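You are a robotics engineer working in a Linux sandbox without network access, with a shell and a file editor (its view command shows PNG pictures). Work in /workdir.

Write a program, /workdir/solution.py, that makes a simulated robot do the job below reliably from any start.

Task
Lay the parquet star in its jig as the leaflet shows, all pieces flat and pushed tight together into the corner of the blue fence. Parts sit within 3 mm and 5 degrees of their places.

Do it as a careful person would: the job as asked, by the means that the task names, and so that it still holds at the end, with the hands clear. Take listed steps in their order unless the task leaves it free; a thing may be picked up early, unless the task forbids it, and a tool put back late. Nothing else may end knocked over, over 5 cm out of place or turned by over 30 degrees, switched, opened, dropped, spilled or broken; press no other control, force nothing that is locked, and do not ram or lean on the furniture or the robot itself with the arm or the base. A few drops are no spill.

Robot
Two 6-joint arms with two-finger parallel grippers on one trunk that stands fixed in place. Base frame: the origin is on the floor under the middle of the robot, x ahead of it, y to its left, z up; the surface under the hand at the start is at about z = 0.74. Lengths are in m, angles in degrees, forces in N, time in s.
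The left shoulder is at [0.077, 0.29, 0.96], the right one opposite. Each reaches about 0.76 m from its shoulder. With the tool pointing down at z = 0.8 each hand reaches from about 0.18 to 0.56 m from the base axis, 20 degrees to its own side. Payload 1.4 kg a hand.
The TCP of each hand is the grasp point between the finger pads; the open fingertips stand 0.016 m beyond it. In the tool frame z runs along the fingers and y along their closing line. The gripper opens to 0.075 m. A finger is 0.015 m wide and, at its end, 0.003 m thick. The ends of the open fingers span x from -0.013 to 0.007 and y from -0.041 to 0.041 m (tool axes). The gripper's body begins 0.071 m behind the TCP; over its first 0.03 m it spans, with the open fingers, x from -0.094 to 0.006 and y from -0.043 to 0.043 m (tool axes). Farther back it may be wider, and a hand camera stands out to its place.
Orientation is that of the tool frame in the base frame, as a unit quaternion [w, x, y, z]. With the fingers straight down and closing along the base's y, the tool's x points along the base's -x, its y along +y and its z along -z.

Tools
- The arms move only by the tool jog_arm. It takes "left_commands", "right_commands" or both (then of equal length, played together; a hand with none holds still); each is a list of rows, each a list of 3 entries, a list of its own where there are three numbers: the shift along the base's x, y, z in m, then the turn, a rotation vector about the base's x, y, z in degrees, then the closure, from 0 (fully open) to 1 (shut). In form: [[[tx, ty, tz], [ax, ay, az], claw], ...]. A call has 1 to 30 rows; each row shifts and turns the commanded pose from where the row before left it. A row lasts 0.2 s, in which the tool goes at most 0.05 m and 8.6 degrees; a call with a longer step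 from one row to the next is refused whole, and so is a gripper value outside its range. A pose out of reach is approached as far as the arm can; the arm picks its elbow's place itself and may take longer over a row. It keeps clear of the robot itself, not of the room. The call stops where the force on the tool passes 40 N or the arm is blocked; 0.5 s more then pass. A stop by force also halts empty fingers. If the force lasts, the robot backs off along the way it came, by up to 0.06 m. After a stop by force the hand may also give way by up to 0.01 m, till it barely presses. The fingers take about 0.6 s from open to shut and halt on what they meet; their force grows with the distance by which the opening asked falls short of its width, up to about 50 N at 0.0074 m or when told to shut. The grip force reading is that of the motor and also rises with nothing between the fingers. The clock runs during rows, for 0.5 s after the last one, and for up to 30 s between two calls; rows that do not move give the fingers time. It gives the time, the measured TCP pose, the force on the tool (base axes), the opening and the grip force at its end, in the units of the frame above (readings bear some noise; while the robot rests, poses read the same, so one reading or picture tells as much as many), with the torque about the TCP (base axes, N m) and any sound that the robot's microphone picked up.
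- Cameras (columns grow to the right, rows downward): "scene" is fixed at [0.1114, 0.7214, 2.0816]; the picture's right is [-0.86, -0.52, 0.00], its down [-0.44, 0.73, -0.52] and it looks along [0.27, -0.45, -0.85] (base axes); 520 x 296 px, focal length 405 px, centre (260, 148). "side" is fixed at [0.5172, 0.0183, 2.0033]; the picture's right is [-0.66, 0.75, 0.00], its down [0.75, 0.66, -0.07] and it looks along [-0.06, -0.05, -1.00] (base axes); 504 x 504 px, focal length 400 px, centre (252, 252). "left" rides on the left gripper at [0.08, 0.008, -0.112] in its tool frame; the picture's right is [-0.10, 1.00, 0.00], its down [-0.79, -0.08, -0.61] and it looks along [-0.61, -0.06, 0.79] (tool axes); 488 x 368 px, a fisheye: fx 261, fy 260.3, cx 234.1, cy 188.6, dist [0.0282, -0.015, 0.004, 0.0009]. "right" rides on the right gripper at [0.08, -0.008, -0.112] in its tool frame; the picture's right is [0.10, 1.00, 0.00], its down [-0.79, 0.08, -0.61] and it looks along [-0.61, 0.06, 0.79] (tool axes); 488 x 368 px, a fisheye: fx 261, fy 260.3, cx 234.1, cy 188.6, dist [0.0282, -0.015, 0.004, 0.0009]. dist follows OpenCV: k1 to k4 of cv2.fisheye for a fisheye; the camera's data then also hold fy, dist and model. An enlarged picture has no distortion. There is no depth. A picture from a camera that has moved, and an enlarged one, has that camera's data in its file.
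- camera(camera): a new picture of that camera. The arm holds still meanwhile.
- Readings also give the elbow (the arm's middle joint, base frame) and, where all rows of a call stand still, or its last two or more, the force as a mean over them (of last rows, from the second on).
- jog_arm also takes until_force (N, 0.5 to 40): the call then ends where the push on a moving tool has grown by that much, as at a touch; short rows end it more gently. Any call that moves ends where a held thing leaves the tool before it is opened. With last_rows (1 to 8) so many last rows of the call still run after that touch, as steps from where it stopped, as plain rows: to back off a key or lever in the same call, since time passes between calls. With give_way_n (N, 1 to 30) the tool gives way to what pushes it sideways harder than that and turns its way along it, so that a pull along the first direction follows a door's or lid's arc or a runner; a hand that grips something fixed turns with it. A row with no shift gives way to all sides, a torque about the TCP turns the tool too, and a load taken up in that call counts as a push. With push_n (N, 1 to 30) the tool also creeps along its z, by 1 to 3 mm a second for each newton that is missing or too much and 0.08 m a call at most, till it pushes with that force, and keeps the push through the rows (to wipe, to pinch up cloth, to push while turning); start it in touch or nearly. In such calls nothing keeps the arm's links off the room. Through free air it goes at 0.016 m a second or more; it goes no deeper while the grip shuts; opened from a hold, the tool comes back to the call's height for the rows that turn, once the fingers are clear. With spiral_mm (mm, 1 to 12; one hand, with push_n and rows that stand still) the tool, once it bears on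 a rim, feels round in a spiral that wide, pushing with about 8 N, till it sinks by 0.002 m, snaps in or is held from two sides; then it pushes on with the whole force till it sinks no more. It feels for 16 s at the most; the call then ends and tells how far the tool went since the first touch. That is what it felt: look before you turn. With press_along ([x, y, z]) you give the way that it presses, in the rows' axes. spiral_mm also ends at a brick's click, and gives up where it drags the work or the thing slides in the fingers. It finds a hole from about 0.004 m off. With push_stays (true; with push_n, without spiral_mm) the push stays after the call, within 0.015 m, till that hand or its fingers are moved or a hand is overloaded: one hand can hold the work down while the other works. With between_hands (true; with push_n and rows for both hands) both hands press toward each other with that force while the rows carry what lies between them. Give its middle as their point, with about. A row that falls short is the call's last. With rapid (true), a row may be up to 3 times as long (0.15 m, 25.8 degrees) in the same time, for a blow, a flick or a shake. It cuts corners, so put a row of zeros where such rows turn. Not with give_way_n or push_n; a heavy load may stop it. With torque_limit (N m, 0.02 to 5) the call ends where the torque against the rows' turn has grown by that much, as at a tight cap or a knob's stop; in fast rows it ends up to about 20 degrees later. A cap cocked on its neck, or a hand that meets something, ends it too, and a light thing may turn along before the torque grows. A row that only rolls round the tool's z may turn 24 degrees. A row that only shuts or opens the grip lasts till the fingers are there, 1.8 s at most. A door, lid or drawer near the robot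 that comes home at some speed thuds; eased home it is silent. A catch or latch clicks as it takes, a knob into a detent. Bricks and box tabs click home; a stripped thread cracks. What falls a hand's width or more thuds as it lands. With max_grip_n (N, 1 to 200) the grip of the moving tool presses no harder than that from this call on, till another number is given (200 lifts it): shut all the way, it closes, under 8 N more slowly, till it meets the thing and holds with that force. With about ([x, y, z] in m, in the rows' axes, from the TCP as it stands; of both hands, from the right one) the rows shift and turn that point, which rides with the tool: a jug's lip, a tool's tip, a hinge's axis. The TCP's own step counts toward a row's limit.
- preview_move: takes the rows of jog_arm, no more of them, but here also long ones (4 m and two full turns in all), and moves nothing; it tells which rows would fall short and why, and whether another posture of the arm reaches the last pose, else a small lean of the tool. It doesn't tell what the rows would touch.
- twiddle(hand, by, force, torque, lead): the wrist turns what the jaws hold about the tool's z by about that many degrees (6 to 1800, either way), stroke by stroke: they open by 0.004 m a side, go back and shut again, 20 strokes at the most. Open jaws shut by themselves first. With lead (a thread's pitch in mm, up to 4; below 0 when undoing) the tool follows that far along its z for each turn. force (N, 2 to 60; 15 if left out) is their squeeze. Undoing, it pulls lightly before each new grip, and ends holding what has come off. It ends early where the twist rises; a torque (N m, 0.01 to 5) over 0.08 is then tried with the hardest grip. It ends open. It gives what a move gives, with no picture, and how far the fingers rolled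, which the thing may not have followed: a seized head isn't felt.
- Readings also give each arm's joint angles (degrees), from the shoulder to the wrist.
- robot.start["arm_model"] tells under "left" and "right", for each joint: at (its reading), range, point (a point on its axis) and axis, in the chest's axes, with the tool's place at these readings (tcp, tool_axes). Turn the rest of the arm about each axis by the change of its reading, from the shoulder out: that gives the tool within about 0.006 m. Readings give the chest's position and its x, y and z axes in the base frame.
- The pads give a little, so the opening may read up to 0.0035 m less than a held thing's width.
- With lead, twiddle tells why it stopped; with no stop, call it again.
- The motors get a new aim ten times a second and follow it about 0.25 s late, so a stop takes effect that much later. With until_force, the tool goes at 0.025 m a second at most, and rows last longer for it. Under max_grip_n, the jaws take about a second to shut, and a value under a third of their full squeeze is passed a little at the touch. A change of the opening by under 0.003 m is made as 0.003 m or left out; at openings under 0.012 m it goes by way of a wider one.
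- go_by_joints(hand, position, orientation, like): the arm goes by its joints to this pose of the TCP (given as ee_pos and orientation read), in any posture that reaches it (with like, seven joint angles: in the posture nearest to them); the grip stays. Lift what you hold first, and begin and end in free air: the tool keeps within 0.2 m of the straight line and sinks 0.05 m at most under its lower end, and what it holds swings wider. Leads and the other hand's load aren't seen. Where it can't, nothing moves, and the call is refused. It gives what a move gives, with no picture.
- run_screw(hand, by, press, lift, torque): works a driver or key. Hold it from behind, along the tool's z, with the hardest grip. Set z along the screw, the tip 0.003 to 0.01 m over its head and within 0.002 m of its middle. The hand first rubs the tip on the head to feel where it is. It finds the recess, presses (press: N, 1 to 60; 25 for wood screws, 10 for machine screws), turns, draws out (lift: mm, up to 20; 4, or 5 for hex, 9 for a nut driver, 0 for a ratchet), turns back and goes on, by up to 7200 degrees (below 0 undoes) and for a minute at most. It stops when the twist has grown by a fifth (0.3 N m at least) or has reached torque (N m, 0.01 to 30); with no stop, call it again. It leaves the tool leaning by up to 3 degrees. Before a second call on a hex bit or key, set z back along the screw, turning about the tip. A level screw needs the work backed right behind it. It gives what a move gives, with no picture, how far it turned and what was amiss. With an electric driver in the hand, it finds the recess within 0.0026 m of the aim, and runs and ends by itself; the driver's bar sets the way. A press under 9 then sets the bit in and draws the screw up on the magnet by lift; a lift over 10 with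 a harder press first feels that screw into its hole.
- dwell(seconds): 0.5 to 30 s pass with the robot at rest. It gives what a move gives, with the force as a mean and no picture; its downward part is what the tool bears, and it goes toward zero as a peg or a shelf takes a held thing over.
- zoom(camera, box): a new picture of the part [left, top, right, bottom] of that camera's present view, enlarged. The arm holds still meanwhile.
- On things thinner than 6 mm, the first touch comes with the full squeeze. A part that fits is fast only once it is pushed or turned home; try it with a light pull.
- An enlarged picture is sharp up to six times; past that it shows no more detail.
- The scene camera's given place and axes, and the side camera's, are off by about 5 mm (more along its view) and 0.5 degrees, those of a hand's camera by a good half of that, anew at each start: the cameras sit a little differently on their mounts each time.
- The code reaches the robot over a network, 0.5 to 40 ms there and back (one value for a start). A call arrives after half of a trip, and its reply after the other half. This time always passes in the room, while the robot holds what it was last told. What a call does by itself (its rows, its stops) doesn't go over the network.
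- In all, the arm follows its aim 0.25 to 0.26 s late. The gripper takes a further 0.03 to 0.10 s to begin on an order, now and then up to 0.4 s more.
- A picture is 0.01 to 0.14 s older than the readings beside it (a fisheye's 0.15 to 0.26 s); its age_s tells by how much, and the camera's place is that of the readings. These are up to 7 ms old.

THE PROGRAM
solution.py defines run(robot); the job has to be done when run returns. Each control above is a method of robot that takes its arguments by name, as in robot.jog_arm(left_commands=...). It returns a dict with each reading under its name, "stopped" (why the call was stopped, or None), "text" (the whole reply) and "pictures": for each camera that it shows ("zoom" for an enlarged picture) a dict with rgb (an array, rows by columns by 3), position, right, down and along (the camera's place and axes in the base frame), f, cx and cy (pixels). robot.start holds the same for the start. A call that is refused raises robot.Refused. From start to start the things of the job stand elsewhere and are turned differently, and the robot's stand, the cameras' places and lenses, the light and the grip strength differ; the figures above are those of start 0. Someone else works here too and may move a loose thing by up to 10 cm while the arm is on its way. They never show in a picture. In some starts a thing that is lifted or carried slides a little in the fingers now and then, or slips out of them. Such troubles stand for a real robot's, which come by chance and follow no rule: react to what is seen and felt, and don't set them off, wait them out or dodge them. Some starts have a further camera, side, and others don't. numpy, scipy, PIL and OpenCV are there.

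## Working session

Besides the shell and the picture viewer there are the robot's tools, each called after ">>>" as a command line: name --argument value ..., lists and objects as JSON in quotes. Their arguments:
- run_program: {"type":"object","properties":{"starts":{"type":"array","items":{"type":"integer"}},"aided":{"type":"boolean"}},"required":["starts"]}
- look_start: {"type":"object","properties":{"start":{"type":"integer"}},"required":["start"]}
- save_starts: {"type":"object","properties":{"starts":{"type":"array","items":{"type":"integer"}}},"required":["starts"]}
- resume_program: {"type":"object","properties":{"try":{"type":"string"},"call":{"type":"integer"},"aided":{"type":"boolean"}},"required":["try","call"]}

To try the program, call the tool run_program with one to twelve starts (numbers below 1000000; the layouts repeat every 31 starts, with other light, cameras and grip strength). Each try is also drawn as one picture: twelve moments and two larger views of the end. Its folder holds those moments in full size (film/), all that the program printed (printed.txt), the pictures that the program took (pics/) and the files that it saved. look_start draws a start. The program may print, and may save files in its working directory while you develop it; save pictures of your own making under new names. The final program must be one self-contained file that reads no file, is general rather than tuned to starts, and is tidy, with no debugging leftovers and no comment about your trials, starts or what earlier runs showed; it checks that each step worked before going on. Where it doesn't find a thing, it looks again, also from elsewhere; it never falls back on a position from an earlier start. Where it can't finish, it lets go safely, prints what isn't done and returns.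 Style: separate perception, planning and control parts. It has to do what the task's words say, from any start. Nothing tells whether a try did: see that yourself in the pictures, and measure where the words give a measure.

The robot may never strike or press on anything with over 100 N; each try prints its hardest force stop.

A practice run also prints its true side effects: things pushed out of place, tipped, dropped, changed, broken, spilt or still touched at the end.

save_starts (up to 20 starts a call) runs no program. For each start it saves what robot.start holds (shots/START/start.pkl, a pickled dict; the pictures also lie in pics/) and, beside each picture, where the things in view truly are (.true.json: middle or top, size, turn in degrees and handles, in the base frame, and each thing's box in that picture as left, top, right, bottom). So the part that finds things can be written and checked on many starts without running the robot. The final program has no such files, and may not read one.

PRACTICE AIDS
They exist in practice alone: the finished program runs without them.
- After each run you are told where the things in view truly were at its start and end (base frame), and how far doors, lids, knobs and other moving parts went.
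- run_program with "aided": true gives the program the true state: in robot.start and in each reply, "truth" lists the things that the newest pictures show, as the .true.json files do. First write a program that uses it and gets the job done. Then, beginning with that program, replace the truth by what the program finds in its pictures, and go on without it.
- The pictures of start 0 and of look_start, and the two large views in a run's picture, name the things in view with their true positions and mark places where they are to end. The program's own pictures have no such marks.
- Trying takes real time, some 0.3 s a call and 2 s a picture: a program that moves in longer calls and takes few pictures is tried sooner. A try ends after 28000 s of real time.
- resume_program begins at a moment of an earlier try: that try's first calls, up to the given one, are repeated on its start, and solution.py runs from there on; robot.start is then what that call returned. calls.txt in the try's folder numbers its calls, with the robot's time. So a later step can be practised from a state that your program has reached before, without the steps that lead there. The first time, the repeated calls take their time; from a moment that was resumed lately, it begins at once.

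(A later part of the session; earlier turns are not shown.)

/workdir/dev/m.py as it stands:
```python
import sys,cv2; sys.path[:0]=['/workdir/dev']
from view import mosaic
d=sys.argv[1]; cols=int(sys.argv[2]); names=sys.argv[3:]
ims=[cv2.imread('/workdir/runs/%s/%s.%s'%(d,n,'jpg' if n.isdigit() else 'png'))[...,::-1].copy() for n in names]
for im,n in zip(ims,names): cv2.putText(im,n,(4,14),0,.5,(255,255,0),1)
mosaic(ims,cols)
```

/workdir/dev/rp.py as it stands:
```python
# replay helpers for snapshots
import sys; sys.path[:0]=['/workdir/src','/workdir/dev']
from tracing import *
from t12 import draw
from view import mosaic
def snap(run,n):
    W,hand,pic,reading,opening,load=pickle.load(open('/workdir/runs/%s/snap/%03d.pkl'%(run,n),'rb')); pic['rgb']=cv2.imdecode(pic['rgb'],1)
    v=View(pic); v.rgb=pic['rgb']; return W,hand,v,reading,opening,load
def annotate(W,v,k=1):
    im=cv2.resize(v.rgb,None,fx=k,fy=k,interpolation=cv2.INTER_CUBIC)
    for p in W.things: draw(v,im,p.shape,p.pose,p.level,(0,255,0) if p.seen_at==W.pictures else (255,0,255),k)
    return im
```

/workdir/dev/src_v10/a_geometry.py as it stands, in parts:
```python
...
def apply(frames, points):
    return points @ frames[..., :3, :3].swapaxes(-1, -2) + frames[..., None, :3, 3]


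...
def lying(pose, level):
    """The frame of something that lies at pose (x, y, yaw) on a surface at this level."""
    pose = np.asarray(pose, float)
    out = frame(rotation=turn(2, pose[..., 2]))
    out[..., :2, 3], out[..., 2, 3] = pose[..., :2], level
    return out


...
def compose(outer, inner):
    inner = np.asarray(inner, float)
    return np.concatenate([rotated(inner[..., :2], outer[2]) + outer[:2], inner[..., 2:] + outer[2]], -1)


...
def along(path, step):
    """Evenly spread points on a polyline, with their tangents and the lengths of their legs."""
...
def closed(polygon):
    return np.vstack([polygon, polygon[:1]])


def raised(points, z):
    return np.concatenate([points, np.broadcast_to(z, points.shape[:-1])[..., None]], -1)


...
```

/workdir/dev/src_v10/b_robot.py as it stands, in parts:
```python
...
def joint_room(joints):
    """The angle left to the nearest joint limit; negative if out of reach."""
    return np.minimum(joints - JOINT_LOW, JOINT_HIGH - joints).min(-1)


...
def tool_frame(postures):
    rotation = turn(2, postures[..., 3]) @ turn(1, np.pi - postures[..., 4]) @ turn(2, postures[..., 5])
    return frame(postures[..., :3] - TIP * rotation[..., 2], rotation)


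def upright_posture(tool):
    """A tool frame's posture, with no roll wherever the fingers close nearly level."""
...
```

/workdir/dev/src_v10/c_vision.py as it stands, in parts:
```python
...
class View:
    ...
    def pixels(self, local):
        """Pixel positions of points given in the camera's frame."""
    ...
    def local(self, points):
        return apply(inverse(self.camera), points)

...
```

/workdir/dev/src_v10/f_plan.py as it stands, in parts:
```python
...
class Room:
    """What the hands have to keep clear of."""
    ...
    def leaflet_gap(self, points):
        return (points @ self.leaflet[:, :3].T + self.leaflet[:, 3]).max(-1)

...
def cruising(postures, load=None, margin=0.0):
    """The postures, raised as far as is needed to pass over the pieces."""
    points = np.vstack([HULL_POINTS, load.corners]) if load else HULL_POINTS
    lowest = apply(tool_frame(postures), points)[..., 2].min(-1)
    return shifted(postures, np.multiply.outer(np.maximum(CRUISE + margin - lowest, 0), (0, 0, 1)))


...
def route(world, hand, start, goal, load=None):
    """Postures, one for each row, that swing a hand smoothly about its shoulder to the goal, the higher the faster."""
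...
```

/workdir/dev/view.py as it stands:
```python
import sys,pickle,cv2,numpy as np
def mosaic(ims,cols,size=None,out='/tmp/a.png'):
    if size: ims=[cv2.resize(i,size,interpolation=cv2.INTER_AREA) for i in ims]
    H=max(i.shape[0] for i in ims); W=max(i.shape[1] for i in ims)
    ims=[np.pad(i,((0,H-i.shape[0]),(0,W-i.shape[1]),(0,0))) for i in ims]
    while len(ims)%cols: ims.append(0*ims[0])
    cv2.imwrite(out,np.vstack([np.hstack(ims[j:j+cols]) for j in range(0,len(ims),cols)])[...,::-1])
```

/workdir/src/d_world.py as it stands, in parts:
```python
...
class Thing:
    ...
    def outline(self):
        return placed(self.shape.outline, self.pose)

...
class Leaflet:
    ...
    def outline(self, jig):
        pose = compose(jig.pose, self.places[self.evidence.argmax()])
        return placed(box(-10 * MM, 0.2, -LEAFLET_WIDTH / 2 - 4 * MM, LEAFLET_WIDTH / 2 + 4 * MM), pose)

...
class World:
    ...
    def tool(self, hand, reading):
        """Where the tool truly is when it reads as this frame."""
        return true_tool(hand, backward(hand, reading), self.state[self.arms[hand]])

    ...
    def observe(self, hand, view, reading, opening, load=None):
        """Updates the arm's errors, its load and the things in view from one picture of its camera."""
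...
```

```bash
cd /workdir; sed -n 1,330p src/f_plan.py
```

```text
from e_slide import *

# ======================================================================================
# Planning: free room, ways through the air and viewpoints
# ======================================================================================

CRUISE = BOARD + THICKNESS + 15 * MM
FINGER_HEIGHT = 4.5 * MM
LEAST_JOINT_ROOM = 1 * DEG


class Room:
    """What the hands have to keep clear of."""

    def __init__(self, world, but=None):
        self.world = world
        self.pieces = [piece for piece in world.pieces if piece.present and piece is not but]
        self.board = placed(BOARD_OUTLINE, world.jig.pose)
        self.fences = [placed(fence, world.jig.pose) for fence in FENCES]
        self.prisms = world.prisms(but)
        self.leaflet = world.leaflet.planes(world.jig)

    def walls(self, level):
        """The fixed things that stop a piece sliding at this level."""
        return self.fences if level == BOARD else [self.board, self.world.leaflet.outline(self.world.jig)]

    def piece_gap(self, shape, poses, level):
        others = [piece.outline for piece in self.pieces if piece.level + THICKNESS > level]
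        return least_gap(placed(shape.outline, poses), self.walls(level) + others)

    def finger_gap(self, postures, openings):
        gaps = np.full(postures.shape[:-1], np.inf)
        for level in {top for _, top in self.prisms}:
            prints, low = finger_prints(postures, openings, level + 2.5 * MM)
            apart = np.full(low.shape, np.inf)
            apart[low] = least_gap(prints[low], [outline for outline, top in self.prisms if top == level])
            gaps = np.minimum(gaps, apart.min(-1))
        return gaps

    def leaflet_gap(self, points):
        return (points @ self.leaflet[:, :3].T + self.leaflet[:, 3]).max(-1)

    def body_gap(self, postures, openings=MAX_OPENING):
        """The room between the gripper, but for its fingertips, and anything else."""
        tools = tool_frame(postures)
        points = apply(tools, BODY_POINTS)
        fingers = apply(tools[..., None, :, :], finger_corners(openings)[..., 0, :, :])
        gaps = np.minimum(points[..., 2] - TABLE, self.leaflet_gap(points))
        low = points[..., 2] < CRUISE
        points, apart = points[low], gaps[low]
        for outline, top in self.prisms:
            apart = np.minimum(apart, np.maximum(outside(points[:, :2], outline) - 6 * MM, points[:, 2] - top))
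        gaps[low] = apart
        return np.minimum(gaps.min(-1), self.leaflet_gap(fingers).min((-1, -2)))

    def joint_room(self, hand, postures):
        return arm_room(hand, self.world.joints_for(hand, tool_frame(postures))) - LEAST_JOINT_ROOM

    def working_room(self, hand, postures, level):
        """The joint room at postures on a level and straight above them, where the hand comes from."""
        above = shifted(postures, (0, 0, CRUISE - level))
        return np.minimum(self.joint_room(hand, postures), self.joint_room(hand, above))

    def misgiving(self, postures):
        """A cost for postures like those at which a hand has failed before."""
        costs = np.zeros(postures.shape[:-1])
        for failed in self.world.mishaps:
            costs += 3 * np.exp(-(length(postures[..., :3] - failed[:3]) / (10 * MM)) ** 2
                                - (length(wrap(postures[..., 3:] - failed[3:])) / (15 * DEG)) ** 2)
        return costs


def shifted(postures, by):
    by = np.asarray(by, float)
    return postures + np.pad(by, [(0, 0)] * (by.ndim - 1) + [(0, 6 - by.shape[-1])])


def cruising(postures, load=None, margin=0.0):
    """The postures, raised as far as is needed to pass over the pieces."""
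    points = np.vstack([HULL_POINTS, load.corners]) if load else HULL_POINTS
    lowest = apply(tool_frame(postures), points)[..., 2].min(-1)
    return shifted(postures, np.multiply.outer(np.maximum(CRUISE + margin - lowest, 0), (0, 0, 1)))


def line(start, goal, stride):
    """Postures, one for each row, that lead straight to the goal with a gentle start and end."""
    change = np.r_[goal[:3] - start[:3], wrap(goal[3:] - start[3:])]
    time = np.linspace(0, 1, 3 + int(max(length(change[:3]) / stride, abs(change[3:]).max() / (3 * DEG))))[1:]
    return start + np.outer(time**2 * (3 - 2 * time), change)


def route(world, hand, start, goal, load=None):
    """Postures, one for each row, that swing a hand smoothly about its shoulder to the goal, the higher the faster."""
    middle = shoulder(hand)[:2]
    ends = np.array([start, goal])
    azimuths = bearing(ends[:, :2] - middle)
    ends[:, :2], ends[:, 3] = np.c_[azimuths, length(ends[:, :2] - middle)], wrap(ends[:, 3] - azimuths)
    span = (abs(ends[1] - ends[0]) / DEG * (1.5, 2.5, 2.5, 0.6, 1, 0.6)).max()
    room, options = Room(world) if world.jig else None, []
    for tuck in (0, 0.02, 0.05, 0.1, 0.16):
        time = np.linspace(0, 1, 3 + int(max(1.4 * np.sqrt(span), span / 3.5) + 40 * tuck))[1:]
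        share = time**3 * (10 - 15 * time + 6 * time**2)
        path = ends[0] + np.outer(share, ends[1] - ends[0])
        radii = path[:, 1] - tuck * np.sin(np.pi * share)
        path[:, 3], path[:, :2] = path[:, 3] + path[:, 0], middle + radii[:, None] * direction(path[:, 0])
        path = cruising(path, load, np.minimum(4 * MM * span * np.diff(share, append=1), 15 * MM))
        if room is None:
            return path
        points = apply(tool_frame(path[:-1]), np.vstack([HULL_POINTS, load.corners]) if load else HULL_POINTS)
        strain = max(-room.joint_room(hand, path[:-1]).min() - 3 * DEG, 0)
        fault = max(3 * MM - room.leaflet_gap(points).min(), 0) + 0.1 * strain
        if fault == 0:
            return path
        options.append((fault, path))
    return min(options, key=lambda option: option[0])[1]


def viewpoint(world, hand, corners, near, shunned=(), distance=0.19):
    """A posture, not far from `near` and unlike those shunned, that sees these points steeply from above."""
    room = Room(world)
    points = np.vstack([corners.mean(0), corners])
    azimuth = bearing(points[0, :2] - shoulder(hand)[:2])
    headings = np.r_[azimuth + np.arange(-60, 61, 20) * DEG, near[3]]
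    heading, tilt, beyond, height = np.array(list(itertools.product(
        headings, np.arange(-10, 41, 10) * DEG, np.arange(-0.16, 0.09, 0.02), (0.05, 0.08, 0.12, 0.17)))).T
    postures = posture(points[0] + raised(beyond[:, None] * direction(heading), height), heading, tilt)
    cameras = tool_frame(postures) @ world.mounts[hand]
    sight, local = points[0] - cameras[:, :3, 3], apply(inverse(cameras), points)
    slant = np.arccos(-sight[:, 2] / length(sight))
    aside, above = np.moveaxis(np.arcsin(local[..., :2] / length(local)[..., None]) * (1, -1) / DEG, -1, 0)
    cut_off = np.maximum(np.maximum(abs(above - 22) - 14, abs(aside) - 44), 0)
    cost = ((slant / (25 * DEG)) ** 2 + ((length(sight) - distance) / 0.08) ** 2 + ((above[:, 0] - 20) / 7) ** 2
            + np.minimum(cut_off / 5, 1.5).sum(1)
            + length(postures[:, :3] - near[:3]) / 0.15 + abs(wrap(heading - near[3])) / (60 * DEG))
    for other in shunned:
        cost += 4 * np.exp(-(length((cameras - tool_frame(other) @ world.mounts[hand])[:, :3, 3]) / 0.07) ** 2)
    cost += 1e3 * np.maximum(8 * DEG - room.joint_room(hand, postures), 0)
    best = np.argsort(cost)[:200]
    return postures[best[np.argmin(cost[best] + 1e4 * np.maximum(15 * MM - room.body_gap(postures[best]), 0))]]


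# ======================================================================================
# Planning: gripping a piece and putting it down
# ======================================================================================

TILTS = np.array([-24, -15, 0, 12, 24, 35, 45]) * DEG
TILT_COSTS = np.array([2, 0.35, 0.05, 0, 0.1, 0.4, 1.4])
GRIP_WIDTH = {MAPLE: SLANT, WALNUT: SLANT, SQUARE: SIDE, TRIANGLE: SLANT, STRIP: BORDER}
RELEASE = 2.5 * MM
PUT_DOWN_OFFSETS = np.array([0, 3, 6, 9, 12, 15, 19, 24, 30, 38, 48, 60, 75, 95, 120]) * MM
SECOND_CARRY = 4.0
BOARD_MARGIN = 16 * MM
# A strip's ends are far from the fingers, so they need more room where it is put down.
STRIP_DOUBT = 4 * MM
# How near to the trunk a hand grips at any heading, and how much nearer when it heads away from it.
NEAREST_GRIP, LEAN_BACK = 0.26, 0.065


def grip_table(headings, shifts=(0,), middle=(0, 0)):
    """Rows of (x, y, heading, cost) in a piece's frame; a shift moves the grip along its heading."""
    return np.array([(*(middle + shift * MM * direction(heading * DEG)), heading * DEG, (shift / 22) ** 2)
                     for heading in headings for shift in shifts])


GRIPS = {MAPLE: grip_table((22.5, -22.5, 157.5, -157.5)), WALNUT: grip_table((22.5, -22.5, 157.5, -157.5)),
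         SQUARE: grip_table((0, 90, 180, -90), (0, -14)), TRIANGLE: grip_table((0, 180), middle=(0, SLANT / 6)),
         STRIP: grip_table((0, 180), (0, -18, 18, -36))}


@dataclass
class Carry:
    """Grip a piece at one posture and put it down at a pose in the jig's frame."""
    hand: str
    piece: Thing
    posture: np.ndarray
    opening: float
    goal: np.ndarray
    final: bool
    cost: float


def grip_postures(shape, poses, level):
    """The postures that grip a piece lying at these poses, as (pose, grip, tilt, posture)."""
    headings = (poses[:, None, 2] + GRIPS[shape][:, 2])[..., None]
    lead = (9 * MM * TILTS - 3 * MM)[:, None] * direction(headings)
    heights = level + FINGER_HEIGHT + 6 * MM * abs(np.sin(TILTS))
    return posture(raised(placed(GRIPS[shape][:, :2], poses)[:, :, None] + lead, heights), headings, TILTS)


def grip_costs(room, shape, poses, level, margin, clearance=0.5 * MM):
    """The cost of having the fingers, this far off, round a piece, as (pose, hand, grip, tilt)."""
    postures = grip_postures(shape, poses, level)
    spare = np.stack([room.working_room(hand, postures, level) for hand in HANDS], 1)
    usable = (spare > 0).any(1)
    gaps = np.full(usable.shape, -1.0)
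    gaps[usable] = room.finger_gap(postures[usable], GRIP_WIDTH[shape] + 2 * margin)
    usable &= gaps > clearance
    usable[usable] = room.body_gap(postures[usable], GRIP_WIDTH[shape] + 2 * margin) > 3 * MM
    costs = 2 * np.exp(-np.maximum(gaps - clearance, 0) / (2 * MM)) + room.misgiving(postures)
    costs = costs[:, None] + np.exp(-np.maximum(spare, 0) / (6 * DEG))
    return np.where(usable[:, None] & (spare > 0), costs, np.inf)


def alike(shape, poses):
    """The poses, with those in which the piece looks the same, as (turn, pose, xy and yaw)."""
    return poses + np.multiply.outer(np.arange(0, 6, shape.period), (0, 0, 1))[:, None]


def put_down_choices(room, shape, target):
    """For each (hand, grip, tilt) the best pose from which the piece can slide to target, and its cost."""
    jig = room.world.jig.pose
    offsets = -np.array([(u, v, 0) for u, v in itertools.product(PUT_DOWN_OFFSETS, repeat=2)])
    way = compose(jig, target + np.linspace(1, 0, 10)[:, None, None] * offsets)
    gaps = room.piece_gap(shape, way, BOARD)
    on_board = outside(way[0, :, :2], room.board) < -min(BOARD_MARGIN, GRIP_WIDTH[shape] / 2 - 3 * MM)
    usable = on_board & (gaps[0] > 2 * MM) & (gaps.min(0) > min(gaps[-1, 0], 0) - MM)
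    if not usable.any():
        return None, np.full((len(HANDS), len(GRIPS[shape]), len(TILTS)), np.inf)
    spare = np.maximum(gaps[0], 0) - STRIP_DOUBT * (shape is STRIP)
    costs = length(offsets) / (14 * MM) + 3 * np.exp(-spare / (2.5 * MM))
    costs = costs[usable, None, None, None] + grip_costs(room, shape, way[0, usable], BOARD, RELEASE)
    return (target + offsets[usable])[costs.argmin(0)], costs.min(0)


def resting_places(room, shape, rng, count=160):
    """Poses, among the pieces' first places or on the board, at which one has room all round."""
    area = room.world.work_area
    poses = rng.uniform((*area.min(0), -np.pi), (*area.max(0), np.pi), (8000, 3))
    poses = poses[(length(poses[:, :2] - (0.2, 0)) < 0.42) & (outside(poses[:, :2], area) < -shape.radius / 3)]
    on_board = outside(placed(shape.outline, poses), room.board).max(1) < 0.4 * shape.radius - 15 * MM
    on_board &= outside(poses[:, :2], room.board) < -BOARD_MARGIN
    off_board = outside(poses[:, :2], room.board) > 0
    for level, among in ((BOARD, poses[on_board]), (TABLE, poses[off_board])):
        yield level, among[room.piece_gap(shape, among, level) > 15 * MM][:count]


def plan_carry(world, piece, target, rng, hands, clearance):
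    """The cheapest way to bring a piece near its target, if need be by way of a resting place.

    With no target, the piece is only taken off the board.
    """
    room, shape = Room(world, but=piece), piece.shape
    poses = alike(shape, piece.pose)[:, 0]
    handling = GRIPS[shape][:, 3, None] + TILT_COSTS
    picks = grip_costs(room, shape, poses, piece.level, 3 * MM, clearance) + handling
    picks[:, [hand not in hands for hand in HANDS]] = np.inf
    if np.isinf(picks).all():
        return None
    options = []
    if target is not None:
        goals, puts = put_down_choices(room, shape, target)
        if goals is None:
            return None
        costs = picks + puts
        choice = np.unravel_index(costs.argmin(), costs.shape)
        options.append((costs[choice], choice, goals[choice[1:]], True))
    if target is None or options[0][0] > (puts + handling).min() + SECOND_CARRY:
        for level, places in resting_places(room, shape, rng):
            if not len(places) or (target is None and level == BOARD):
                continue
            places = alike(shape, places)
            there = grip_costs(room, shape, places.reshape(-1, 3), level, 6 * MM)
            there = there.reshape(places.shape[:2] + picks.shape[1:])
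            onward = 0 if target is None else (there + handling + puts).min((0, 2, 3, 4))
            onward = onward + SECOND_CARRY + length(places[0, :, :2] - (0.35, 0)) / 0.3
            costs = picks[None] + (there[0] + onward[:, None, None, None])[:, None]
            place, *choice = np.unravel_index(costs.argmin(), costs.shape)
            options.append((costs.min(), choice, relative(world.jig.pose, places[0, place]), False))
    options = [option for option in options if np.isfinite(option[0])]
    if not options:
        return None
    cost, (turned, hand, grip, tilt), goal, final = min(options, key=lambda option: option[0])
    at = grip_postures(shape, poses, piece.level)[turned, grip, tilt]
    margin = 3 * MM + np.clip(room.finger_gap(at[None], GRIP_WIDTH[shape] + 6 * MM)[0] / 2 - MM, 0, 6 * MM)
    goal = goal - (0, 0, turned * shape.period)
    return Carry(list(HANDS)[hand], piece, at, min(GRIP_WIDTH[shape] + 2 * margin, MAX_OPENING), goal, final, cost)


def holding(load, pose, level):
    """The posture at which a load lies at this pose."""
    return upright_posture(lying(pose, level) @ inverse(load.grasp)) * (1, 1, 1, 1, 1, 0)


# ======================================================================================
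# Planning: pushes, chosen by trying many in the simulation
# ======================================================================================

PIECE, HAND, WAY, SIDEWAYS, HEADING, TILT, ROLL, OPENING, RUN_UP = range(9)
LEAST_GAIN = 0.4
# How likely a stroke is to end so many simulation steps beyond its aim.
STROKE_ERRORS = {-3: 0.1, -2: 0.2, -1: 0.3, 0: 0.3, 1: 0.1}
DRAG_SLACK, TIPPING_LEAD = 7 * MM, 12 * MM
DRAG_TILTS = np.array([48, 56, 62]) * DEG
PUSH_JIGGLE = np.array([0, 0, 7 * DEG, 3 * MM, 4 * DEG, 2 * DEG, 0, 0, 0.5 * MM])


@dataclass
class Push:
    """Lower the fingertips at a posture and move them level; `outcome` holds the poses expected.

    In a drag they press on the piece's top."""
    hand: str
    piece: Thing
    posture: np.ndarray
    opening: float
    stroke: np.ndarray
    outcome: dict
    gain: float
    drag: bool = False


class PushSearch:
    """Looks for the push after which cost(poses of the pieces) is least."""

    def __init__(self, world, pieces, cost, longest, rng):
        self.room, self.pieces, self.cost, self.rng = Room(world), pieces, cost, rng
        self.level, self.steps = pieces[0].level, int(longest / SLIDE_STEP)
        self.poses = np.array([piece.pose for piece in pieces])
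        self.outlines = np.array([piece.outline for piece in pieces])

    def draw(self, shares, ways, scatter, hands, count=3000):
        """Random pushes on the pieces, each about along its way."""
        rng, rows = self.rng, np.arange(count)
        pushes = np.zeros((count, 9))
        pushes[:, PIECE] = piece = rng.choice(len(shares), count, p=shares / shares.sum())
        pushes[:, HAND] = hand = rng.choice([list(HANDS).index(name) for name in hands], count)
        pushes[:, WAY] = way = ways[piece] + rng.normal(0, scatter, count)
        outlines = self.outlines[piece] - self.poses[piece, None, :2]
        sideways = cross(direction(way)[:, None], outlines)
        share = np.where(rng.random(count) < 0.5, rng.normal(0, 0.2, count), rng.uniform(-1, 1, count))
```

```bash
cd /workdir/dev; python m.py 067_start199 3 128 131 132 133 134 135; cat > /tmp/r.py <<'EOF'
import sys; sys.path.insert(0,'/workdir/dev')
from rp import *
W,hand,v,reading,opening,load=snap('067_start199',134)
print('jig',W.jig.pose, 'leaflet',W.leaflet.outline(W.jig), W.leaflet.places[W.leaflet.evidence.argmax()], W.leaflet.evidence.max())
print(LEAFLET_WIDTH,LEAFLET_HEIGHT,LEAFLET_SLOPE/DEG)
room=Room(W)
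start=cruising(load.origin,load)
goal=upright_posture(W.tool(hand,reading))
print(start,goal)
path=route(W,hand,start,goal,load)
for p in path:
    t=tool_frame(p); pts=apply(t,load.corners); h=apply(t,HULL_POINTS)
    dense=apply(t@load.grasp,load.piece.shape.edge_points)
    print(np.round(p[:3]*1e3),round(p[3]/DEG),round(p[4]/DEG),'load',np.round(room.leaflet_gap(pts).min()*1e3),'dense',np.round(room.leaflet_gap(dense).min()*1e3),'hand',np.round(room.leaflet_gap(h).min()*1e3),np.round(room.joint_room(hand,p)/DEG,1))
EOF
python /tmp/r.py
```

```text
jig [0.58 0.18 0.01] leaflet [[ 0.67 -0.18]
 [ 0.88 -0.16]
 [ 0.83  0.26]
 [ 0.63  0.24]] [ 0.07 -0.15  0.08] 99.63565904303009
0.42 0.297 59.99999999999999
[0.63 0.35 0.8  5.43 0.61 0.  ] [ 0.33  0.06  0.79 -1.55  0.61 -0.  ]
[630. 346. 796.] -49 35 load -16.0 dense -14.0 hand 76.0 8.3
[628. 345. 797.] -49 35 load -17.0 dense -15.0 hand 74.0 10.0
[623. 341. 799.] -49 35 load -21.0 dense -18.0 hand 71.0 14.1
[615. 335. 800.] -50 35 load -27.0 dense -24.0 hand 66.0 20.5
[601. 325. 802.] -50 35 load -18.0 dense -20.0 hand 69.0 28.7
[583. 313. 804.] -51 35 load -5.0 dense -5.0 hand 72.0 38.0
[560. 299. 806.] -53 35 load 19.0 dense 19.0 hand 78.0 47.4
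[531. 284. 808.] -55 35 load 47.0 dense 48.0 hand 79.0 50.8
[500. 268. 810.] -56 35 load 80.0 dense 80.0 hand 108.0 50.7
[466. 253. 810.] -59 35 load 113.0 dense 114.0 hand 138.0 48.9
[432. 239. 810.] -61 35 load 147.0 dense 147.0 hand 168.0 42.7
[401. 226. 810.] -64 35 load 178.0 dense 179.0 hand 196.0 36.7
[373. 215. 810.] -66 35 load 207.0 dense 208.0 hand 219.0 30.9
[352. 204. 810.] -69 35 load 234.0 dense 235.0 hand 240.0 25.6
[336. 192. 810.] -72 35 load 255.0 dense 256.0 hand 254.0 21.0
[327. 179. 810.] -74 35 load 271.0 dense 271.0 hand 263.0 19.2
[323. 165. 810.] -77 35 load 281.0 dense 281.0 hand 269.0 19.8
[322. 149. 810.] -79 35 load 288.0 dense 288.0 hand 272.0 20.4
[323. 133. 809.] -81 35 load 292.0 dense 292.0 hand 272.0 20.6
[325. 117. 807.] -83 35 load 295.0 dense 295.0 hand 271.0 21.0
[328. 102. 805.] -85 35 load 296.0 dense 296.0 hand 271.0 21.3
[329.  89. 803.] -86 35 load 294.0 dense 294.0 hand 270.0 21.6
[331.  79. 801.] -87 35 load 292.0 dense 292.0 hand 270.0 21.7
[332.  71. 799.] -88 35 load 291.0 dense 291.0 hand 270.0 21.8
[332.  65. 797.] -89 35 load 290.0 dense 290.0 hand 270.0 21.8
[332.  63. 796.] -89 35 load 290.0 dense 290.0 hand 270.0 21.7
[332.  61. 796.] -89 35 load 290.0 dense 290.0 hand 270.0 21.7
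[332.  61. 796.] -89 35 load 290.0 dense 290.0 hand 270.0 21.7
```

View /tmp/a.png

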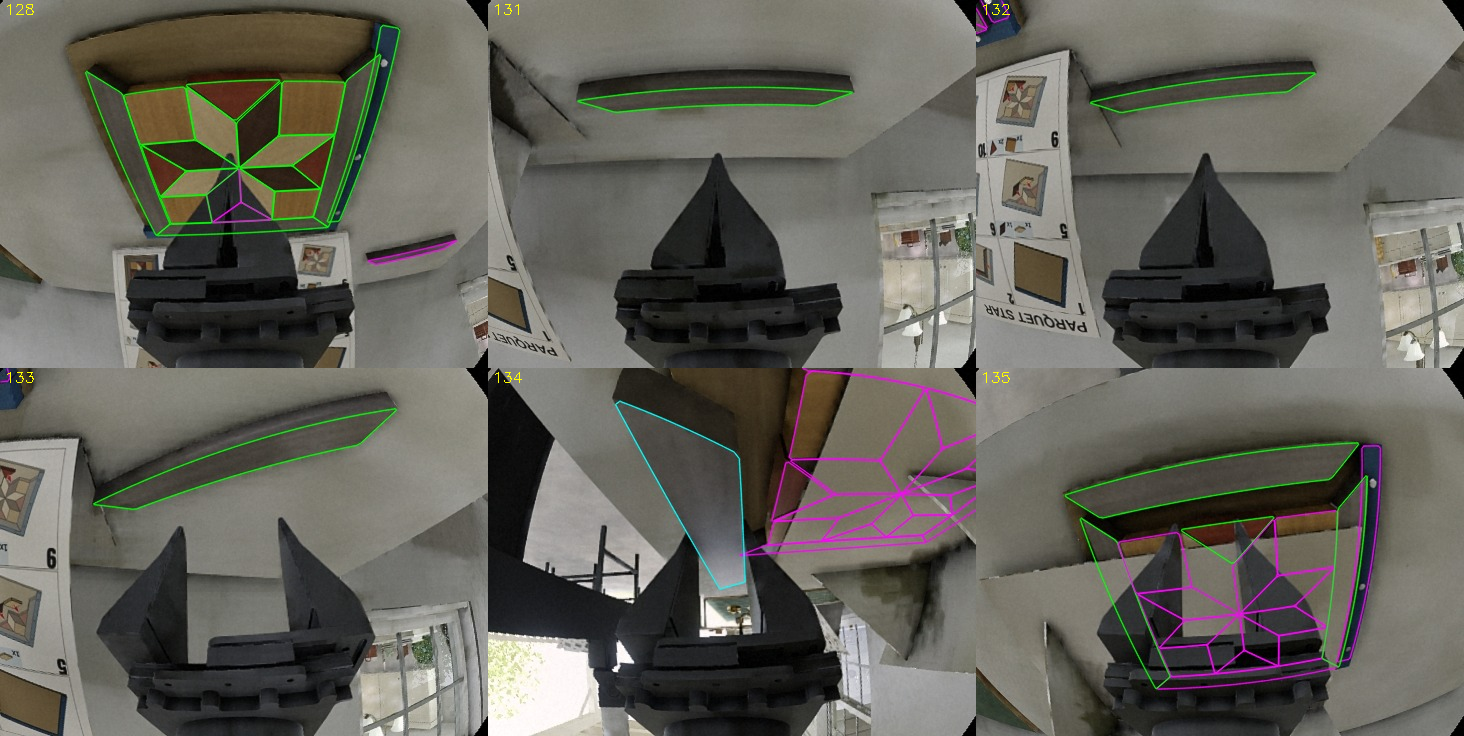

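```bash
cd /workdir/dev; cat > leaf1.py <<'EOF'
from rp import *
def leaf_over(W,v,k=1):
    im=cv2.resize(v.rgb,None,fx=k,fy=k,interpolation=cv2.INTER_CUBIC).copy()
    pose=compose(W.jig.pose,W.leaflet.places[W.leaflet.evidence.argmax()])
    rim=along(closed(box(0,LEAFLET_HEIGHT,-LEAFLET_WIDTH/2,LEAFLET_WIDTH/2)),0.004)[0]
    P=apply(lying(pose,TABLE),np.c_[rim[:,0]*np.cos(LEAFLET_SLOPE),rim[:,1],5*MM+rim[:,0]*np.sin(LEAFLET_SLOPE)])
    for pts,c in ((P,(255,0,0)),(raised(along(closed(W.leaflet.outline(W.jig)),0.004)[0],TABLE),(0,120,255))):
        l=v.local(pts); l=l[l[:,2]>0.02]
        for p in v.pixels(l): cv2.circle(im,tuple(np.int32((p+0.5)*k)),1,c,-1)
    return im
if __name__=='__main__':
    ims=[]
    for a in sys.argv[1:]:
        run,n=a.split(':'); W,hand,v,reading,opening,load=snap(run,int(n)); W.observe(hand,v,reading,opening,load)
        W2=snap(run,40)[0]; W.leaflet=W2.leaflet
        ims.append(leaf_over(W,v))
    rows=[np.hstack(ims[i:i+3]) for i in range(0,len(ims),3)]
    cv2.imwrite('/tmp/a.png',cv2.cvtColor(np.vstack(rows),cv2.COLOR_RGB2BGR))
EOF
python leaf1.py 067_start199:{1,2,3,9,132,133}
cat > leaf2.py <<'EOF'
from rp import *
import glob,os
for d in sorted(glob.glob('/workdir/runs/06[3-7]_start*')):
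    run=os.path.basename(d); n=len(os.listdir(d+'/snap')); out=[]; first=None; nearest=9
    for i in range(15,n+1):
        W,hand,pic,reading,opening,load=pickle.load(open(d+'/snap/%03d.pkl'%i,'rb'))
        o=W.leaflet.outline(W.jig)
        g=min([gap(p.outline,o) for p in W.pieces if p.present and p.level==TABLE] or [9])
        first=g if first is None else first; nearest=min(nearest,g)
        if load:
            room=Room(W); start=cruising(load.origin,load); goal=upright_posture(W.tool(hand,reading))
            path=np.vstack([start,route(W,hand,start,goal,load)]); t=tool_frame(path)
            a,b=room.leaflet_gap(apply(t,load.corners)).min(),room.leaflet_gap(apply(t,HULL_POINTS)).min()
            if min(a,b)<0.012: out.append('%d:%s %.0f/%.0f'%(i,load.piece.shape.name[:3],a*1e3,b*1e3))
    pl=W.leaflet.places[W.leaflet.evidence.argmax()]
    print(run,'place %.0f %.0f %.0f'%(pl[0]*1e3,pl[1]*1e3,pl[2]/DEG),'ev %.0f'%W.leaflet.evidence.max(),'first %.0f nearest %.0f'%(first*1e3,nearest*1e3),out)
EOF
python leaf2.py
```

```text
063_start190 place 112 -137 2 ev 90 first 7 nearest 6 ['28:ash 8/94']
063_start191 place 105 -186 -5 ev 70 first 28 nearest 28 []
063_start192 place 98 -151 2 ev 127 first 9 nearest 9 []
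063_start193 place 133 -158 0 ev 110 first 38 nearest 37 []
063_start194 place 133 -88 0 ev 55 first 34 nearest 34 []
063_start195 place 98 -144 5 ev 79 first 21 nearest 20 ['32:ash 11/82']
063_start196 place 91 -60 0 ev 126 first 40 nearest 12 ['123:oak 4/6']
063_start197 place 112 -179 2 ev 135 first 25 nearest 18 []
063_start198 place 91 -165 -2 ev 92 first 31 nearest 31 []
063_start199 place 70 -151 5 ev 99 first 31 nearest 24 ['16:ash 8/64', '103:oak 8/24']
063_start200 place 70 -179 -2 ev 55 first 2 nearest 0 ['146:ash 4/46']
063_start201 place 98 -67 10 ev 141 first 19 nearest 19 ['113:che 8/37']
064_start190 place 112 -144 2 ev 94 first 7 nearest 6 ['28:ash 6/93', '107:oak 7/28', '113:che 3/27']
064_start203 place 98 -130 7 ev 99 first 38 nearest 38 ['16:ash 6/69', '123:ash -37/-3']
064_start205 place 84 -116 2 ev 106 first 64 nearest 4 []
064_start206 place 91 -18 -2 ev 122 first 32 nearest 21 ['128:che 10/2']
064_start208 place 77 -165 5 ev 128 first 37 nearest 4 ['16:ash 7/68', '138:che -4/19']
064_start209 place 105 -95 2 ev 133 first 41 nearest 41 ['16:ash 10/88', '137:che 8/33']
064_start210 place 105 -158 5 ev 95 first 35 nearest 35 []
064_start211 place 84 -130 0 ev 108 first 15 nearest 15 ['16:ash 4/72', '117:oak 11/17']
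064_start213 place 105 -116 2 ev 135 first 20 nearest 15 []
064_start221 place 112 -144 2 ev 89 first 5 nearest 5 ['16:ash 5/92', '104:oak 6/31', '110:che 7/27']
064_start226 place 98 -137 5 ev 79 first 15 nearest 15 ['32:ash 12/83']
064_start252 place 112 -144 2 ev 106 first 5 nearest 5 ['16:ash 6/92', '112:oak 7/30', '117:che 9/29']
065_start175 place 91 -18 -2 ev 118 first 31 nearest 21 ['113:che 1/-7']
065_start191 place 112 -193 -5 ev 68 first 36 nearest 36 []
065_start209 place 105 -95 2 ev 133 first 49 nearest 43 ['28:ash 11/88', '62:che 10/14', '132:che 9/34']
065_start213 place 105 -116 2 ev 135 first 19 nearest 14 []
066_start193 place 133 -158 0 ev 109 first 38 nearest 37 []
066_start196 place 91 -60 0 ev 125 first 39 nearest 17 ['122:oak 3/9']
066_start211 place 84 -130 0 ev 110 first 15 nearest 15 ['16:ash 5/72', '141:oak 11/17']
066_start213 place 105 -116 2 ev 135 first 20 nearest 13 []
067_start172 place 105 -130 7 ev 64 first 45 nearest 39 ['37:ash -44/7', '143:ash 11/51']
067_start184 place 126 -102 -2 ev 128 first 37 nearest 37 []
067_start198 place 91 -165 -2 ev 93 first 32 nearest 32 ['116:ash 9/59']
067_start199 place 70 -151 5 ev 100 first 31 nearest -12 ['16:ash 9/63', '103:oak 9/23', '134:ash -27/66']
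067_start205 place 84 -116 2 ev 108 first 64 nearest 59 []
067_start209 place 105 -95 2 ev 137 first 44 nearest 43 ['43:che 9/13', '122:che 11/32']
067_start211 place 84 -130 0 ev 108 first 15 nearest 15 ['16:ash 5/72', '117:oak 11/15']
067_start213 place 105 -116 2 ev 133 first 19 nearest 15 []
```

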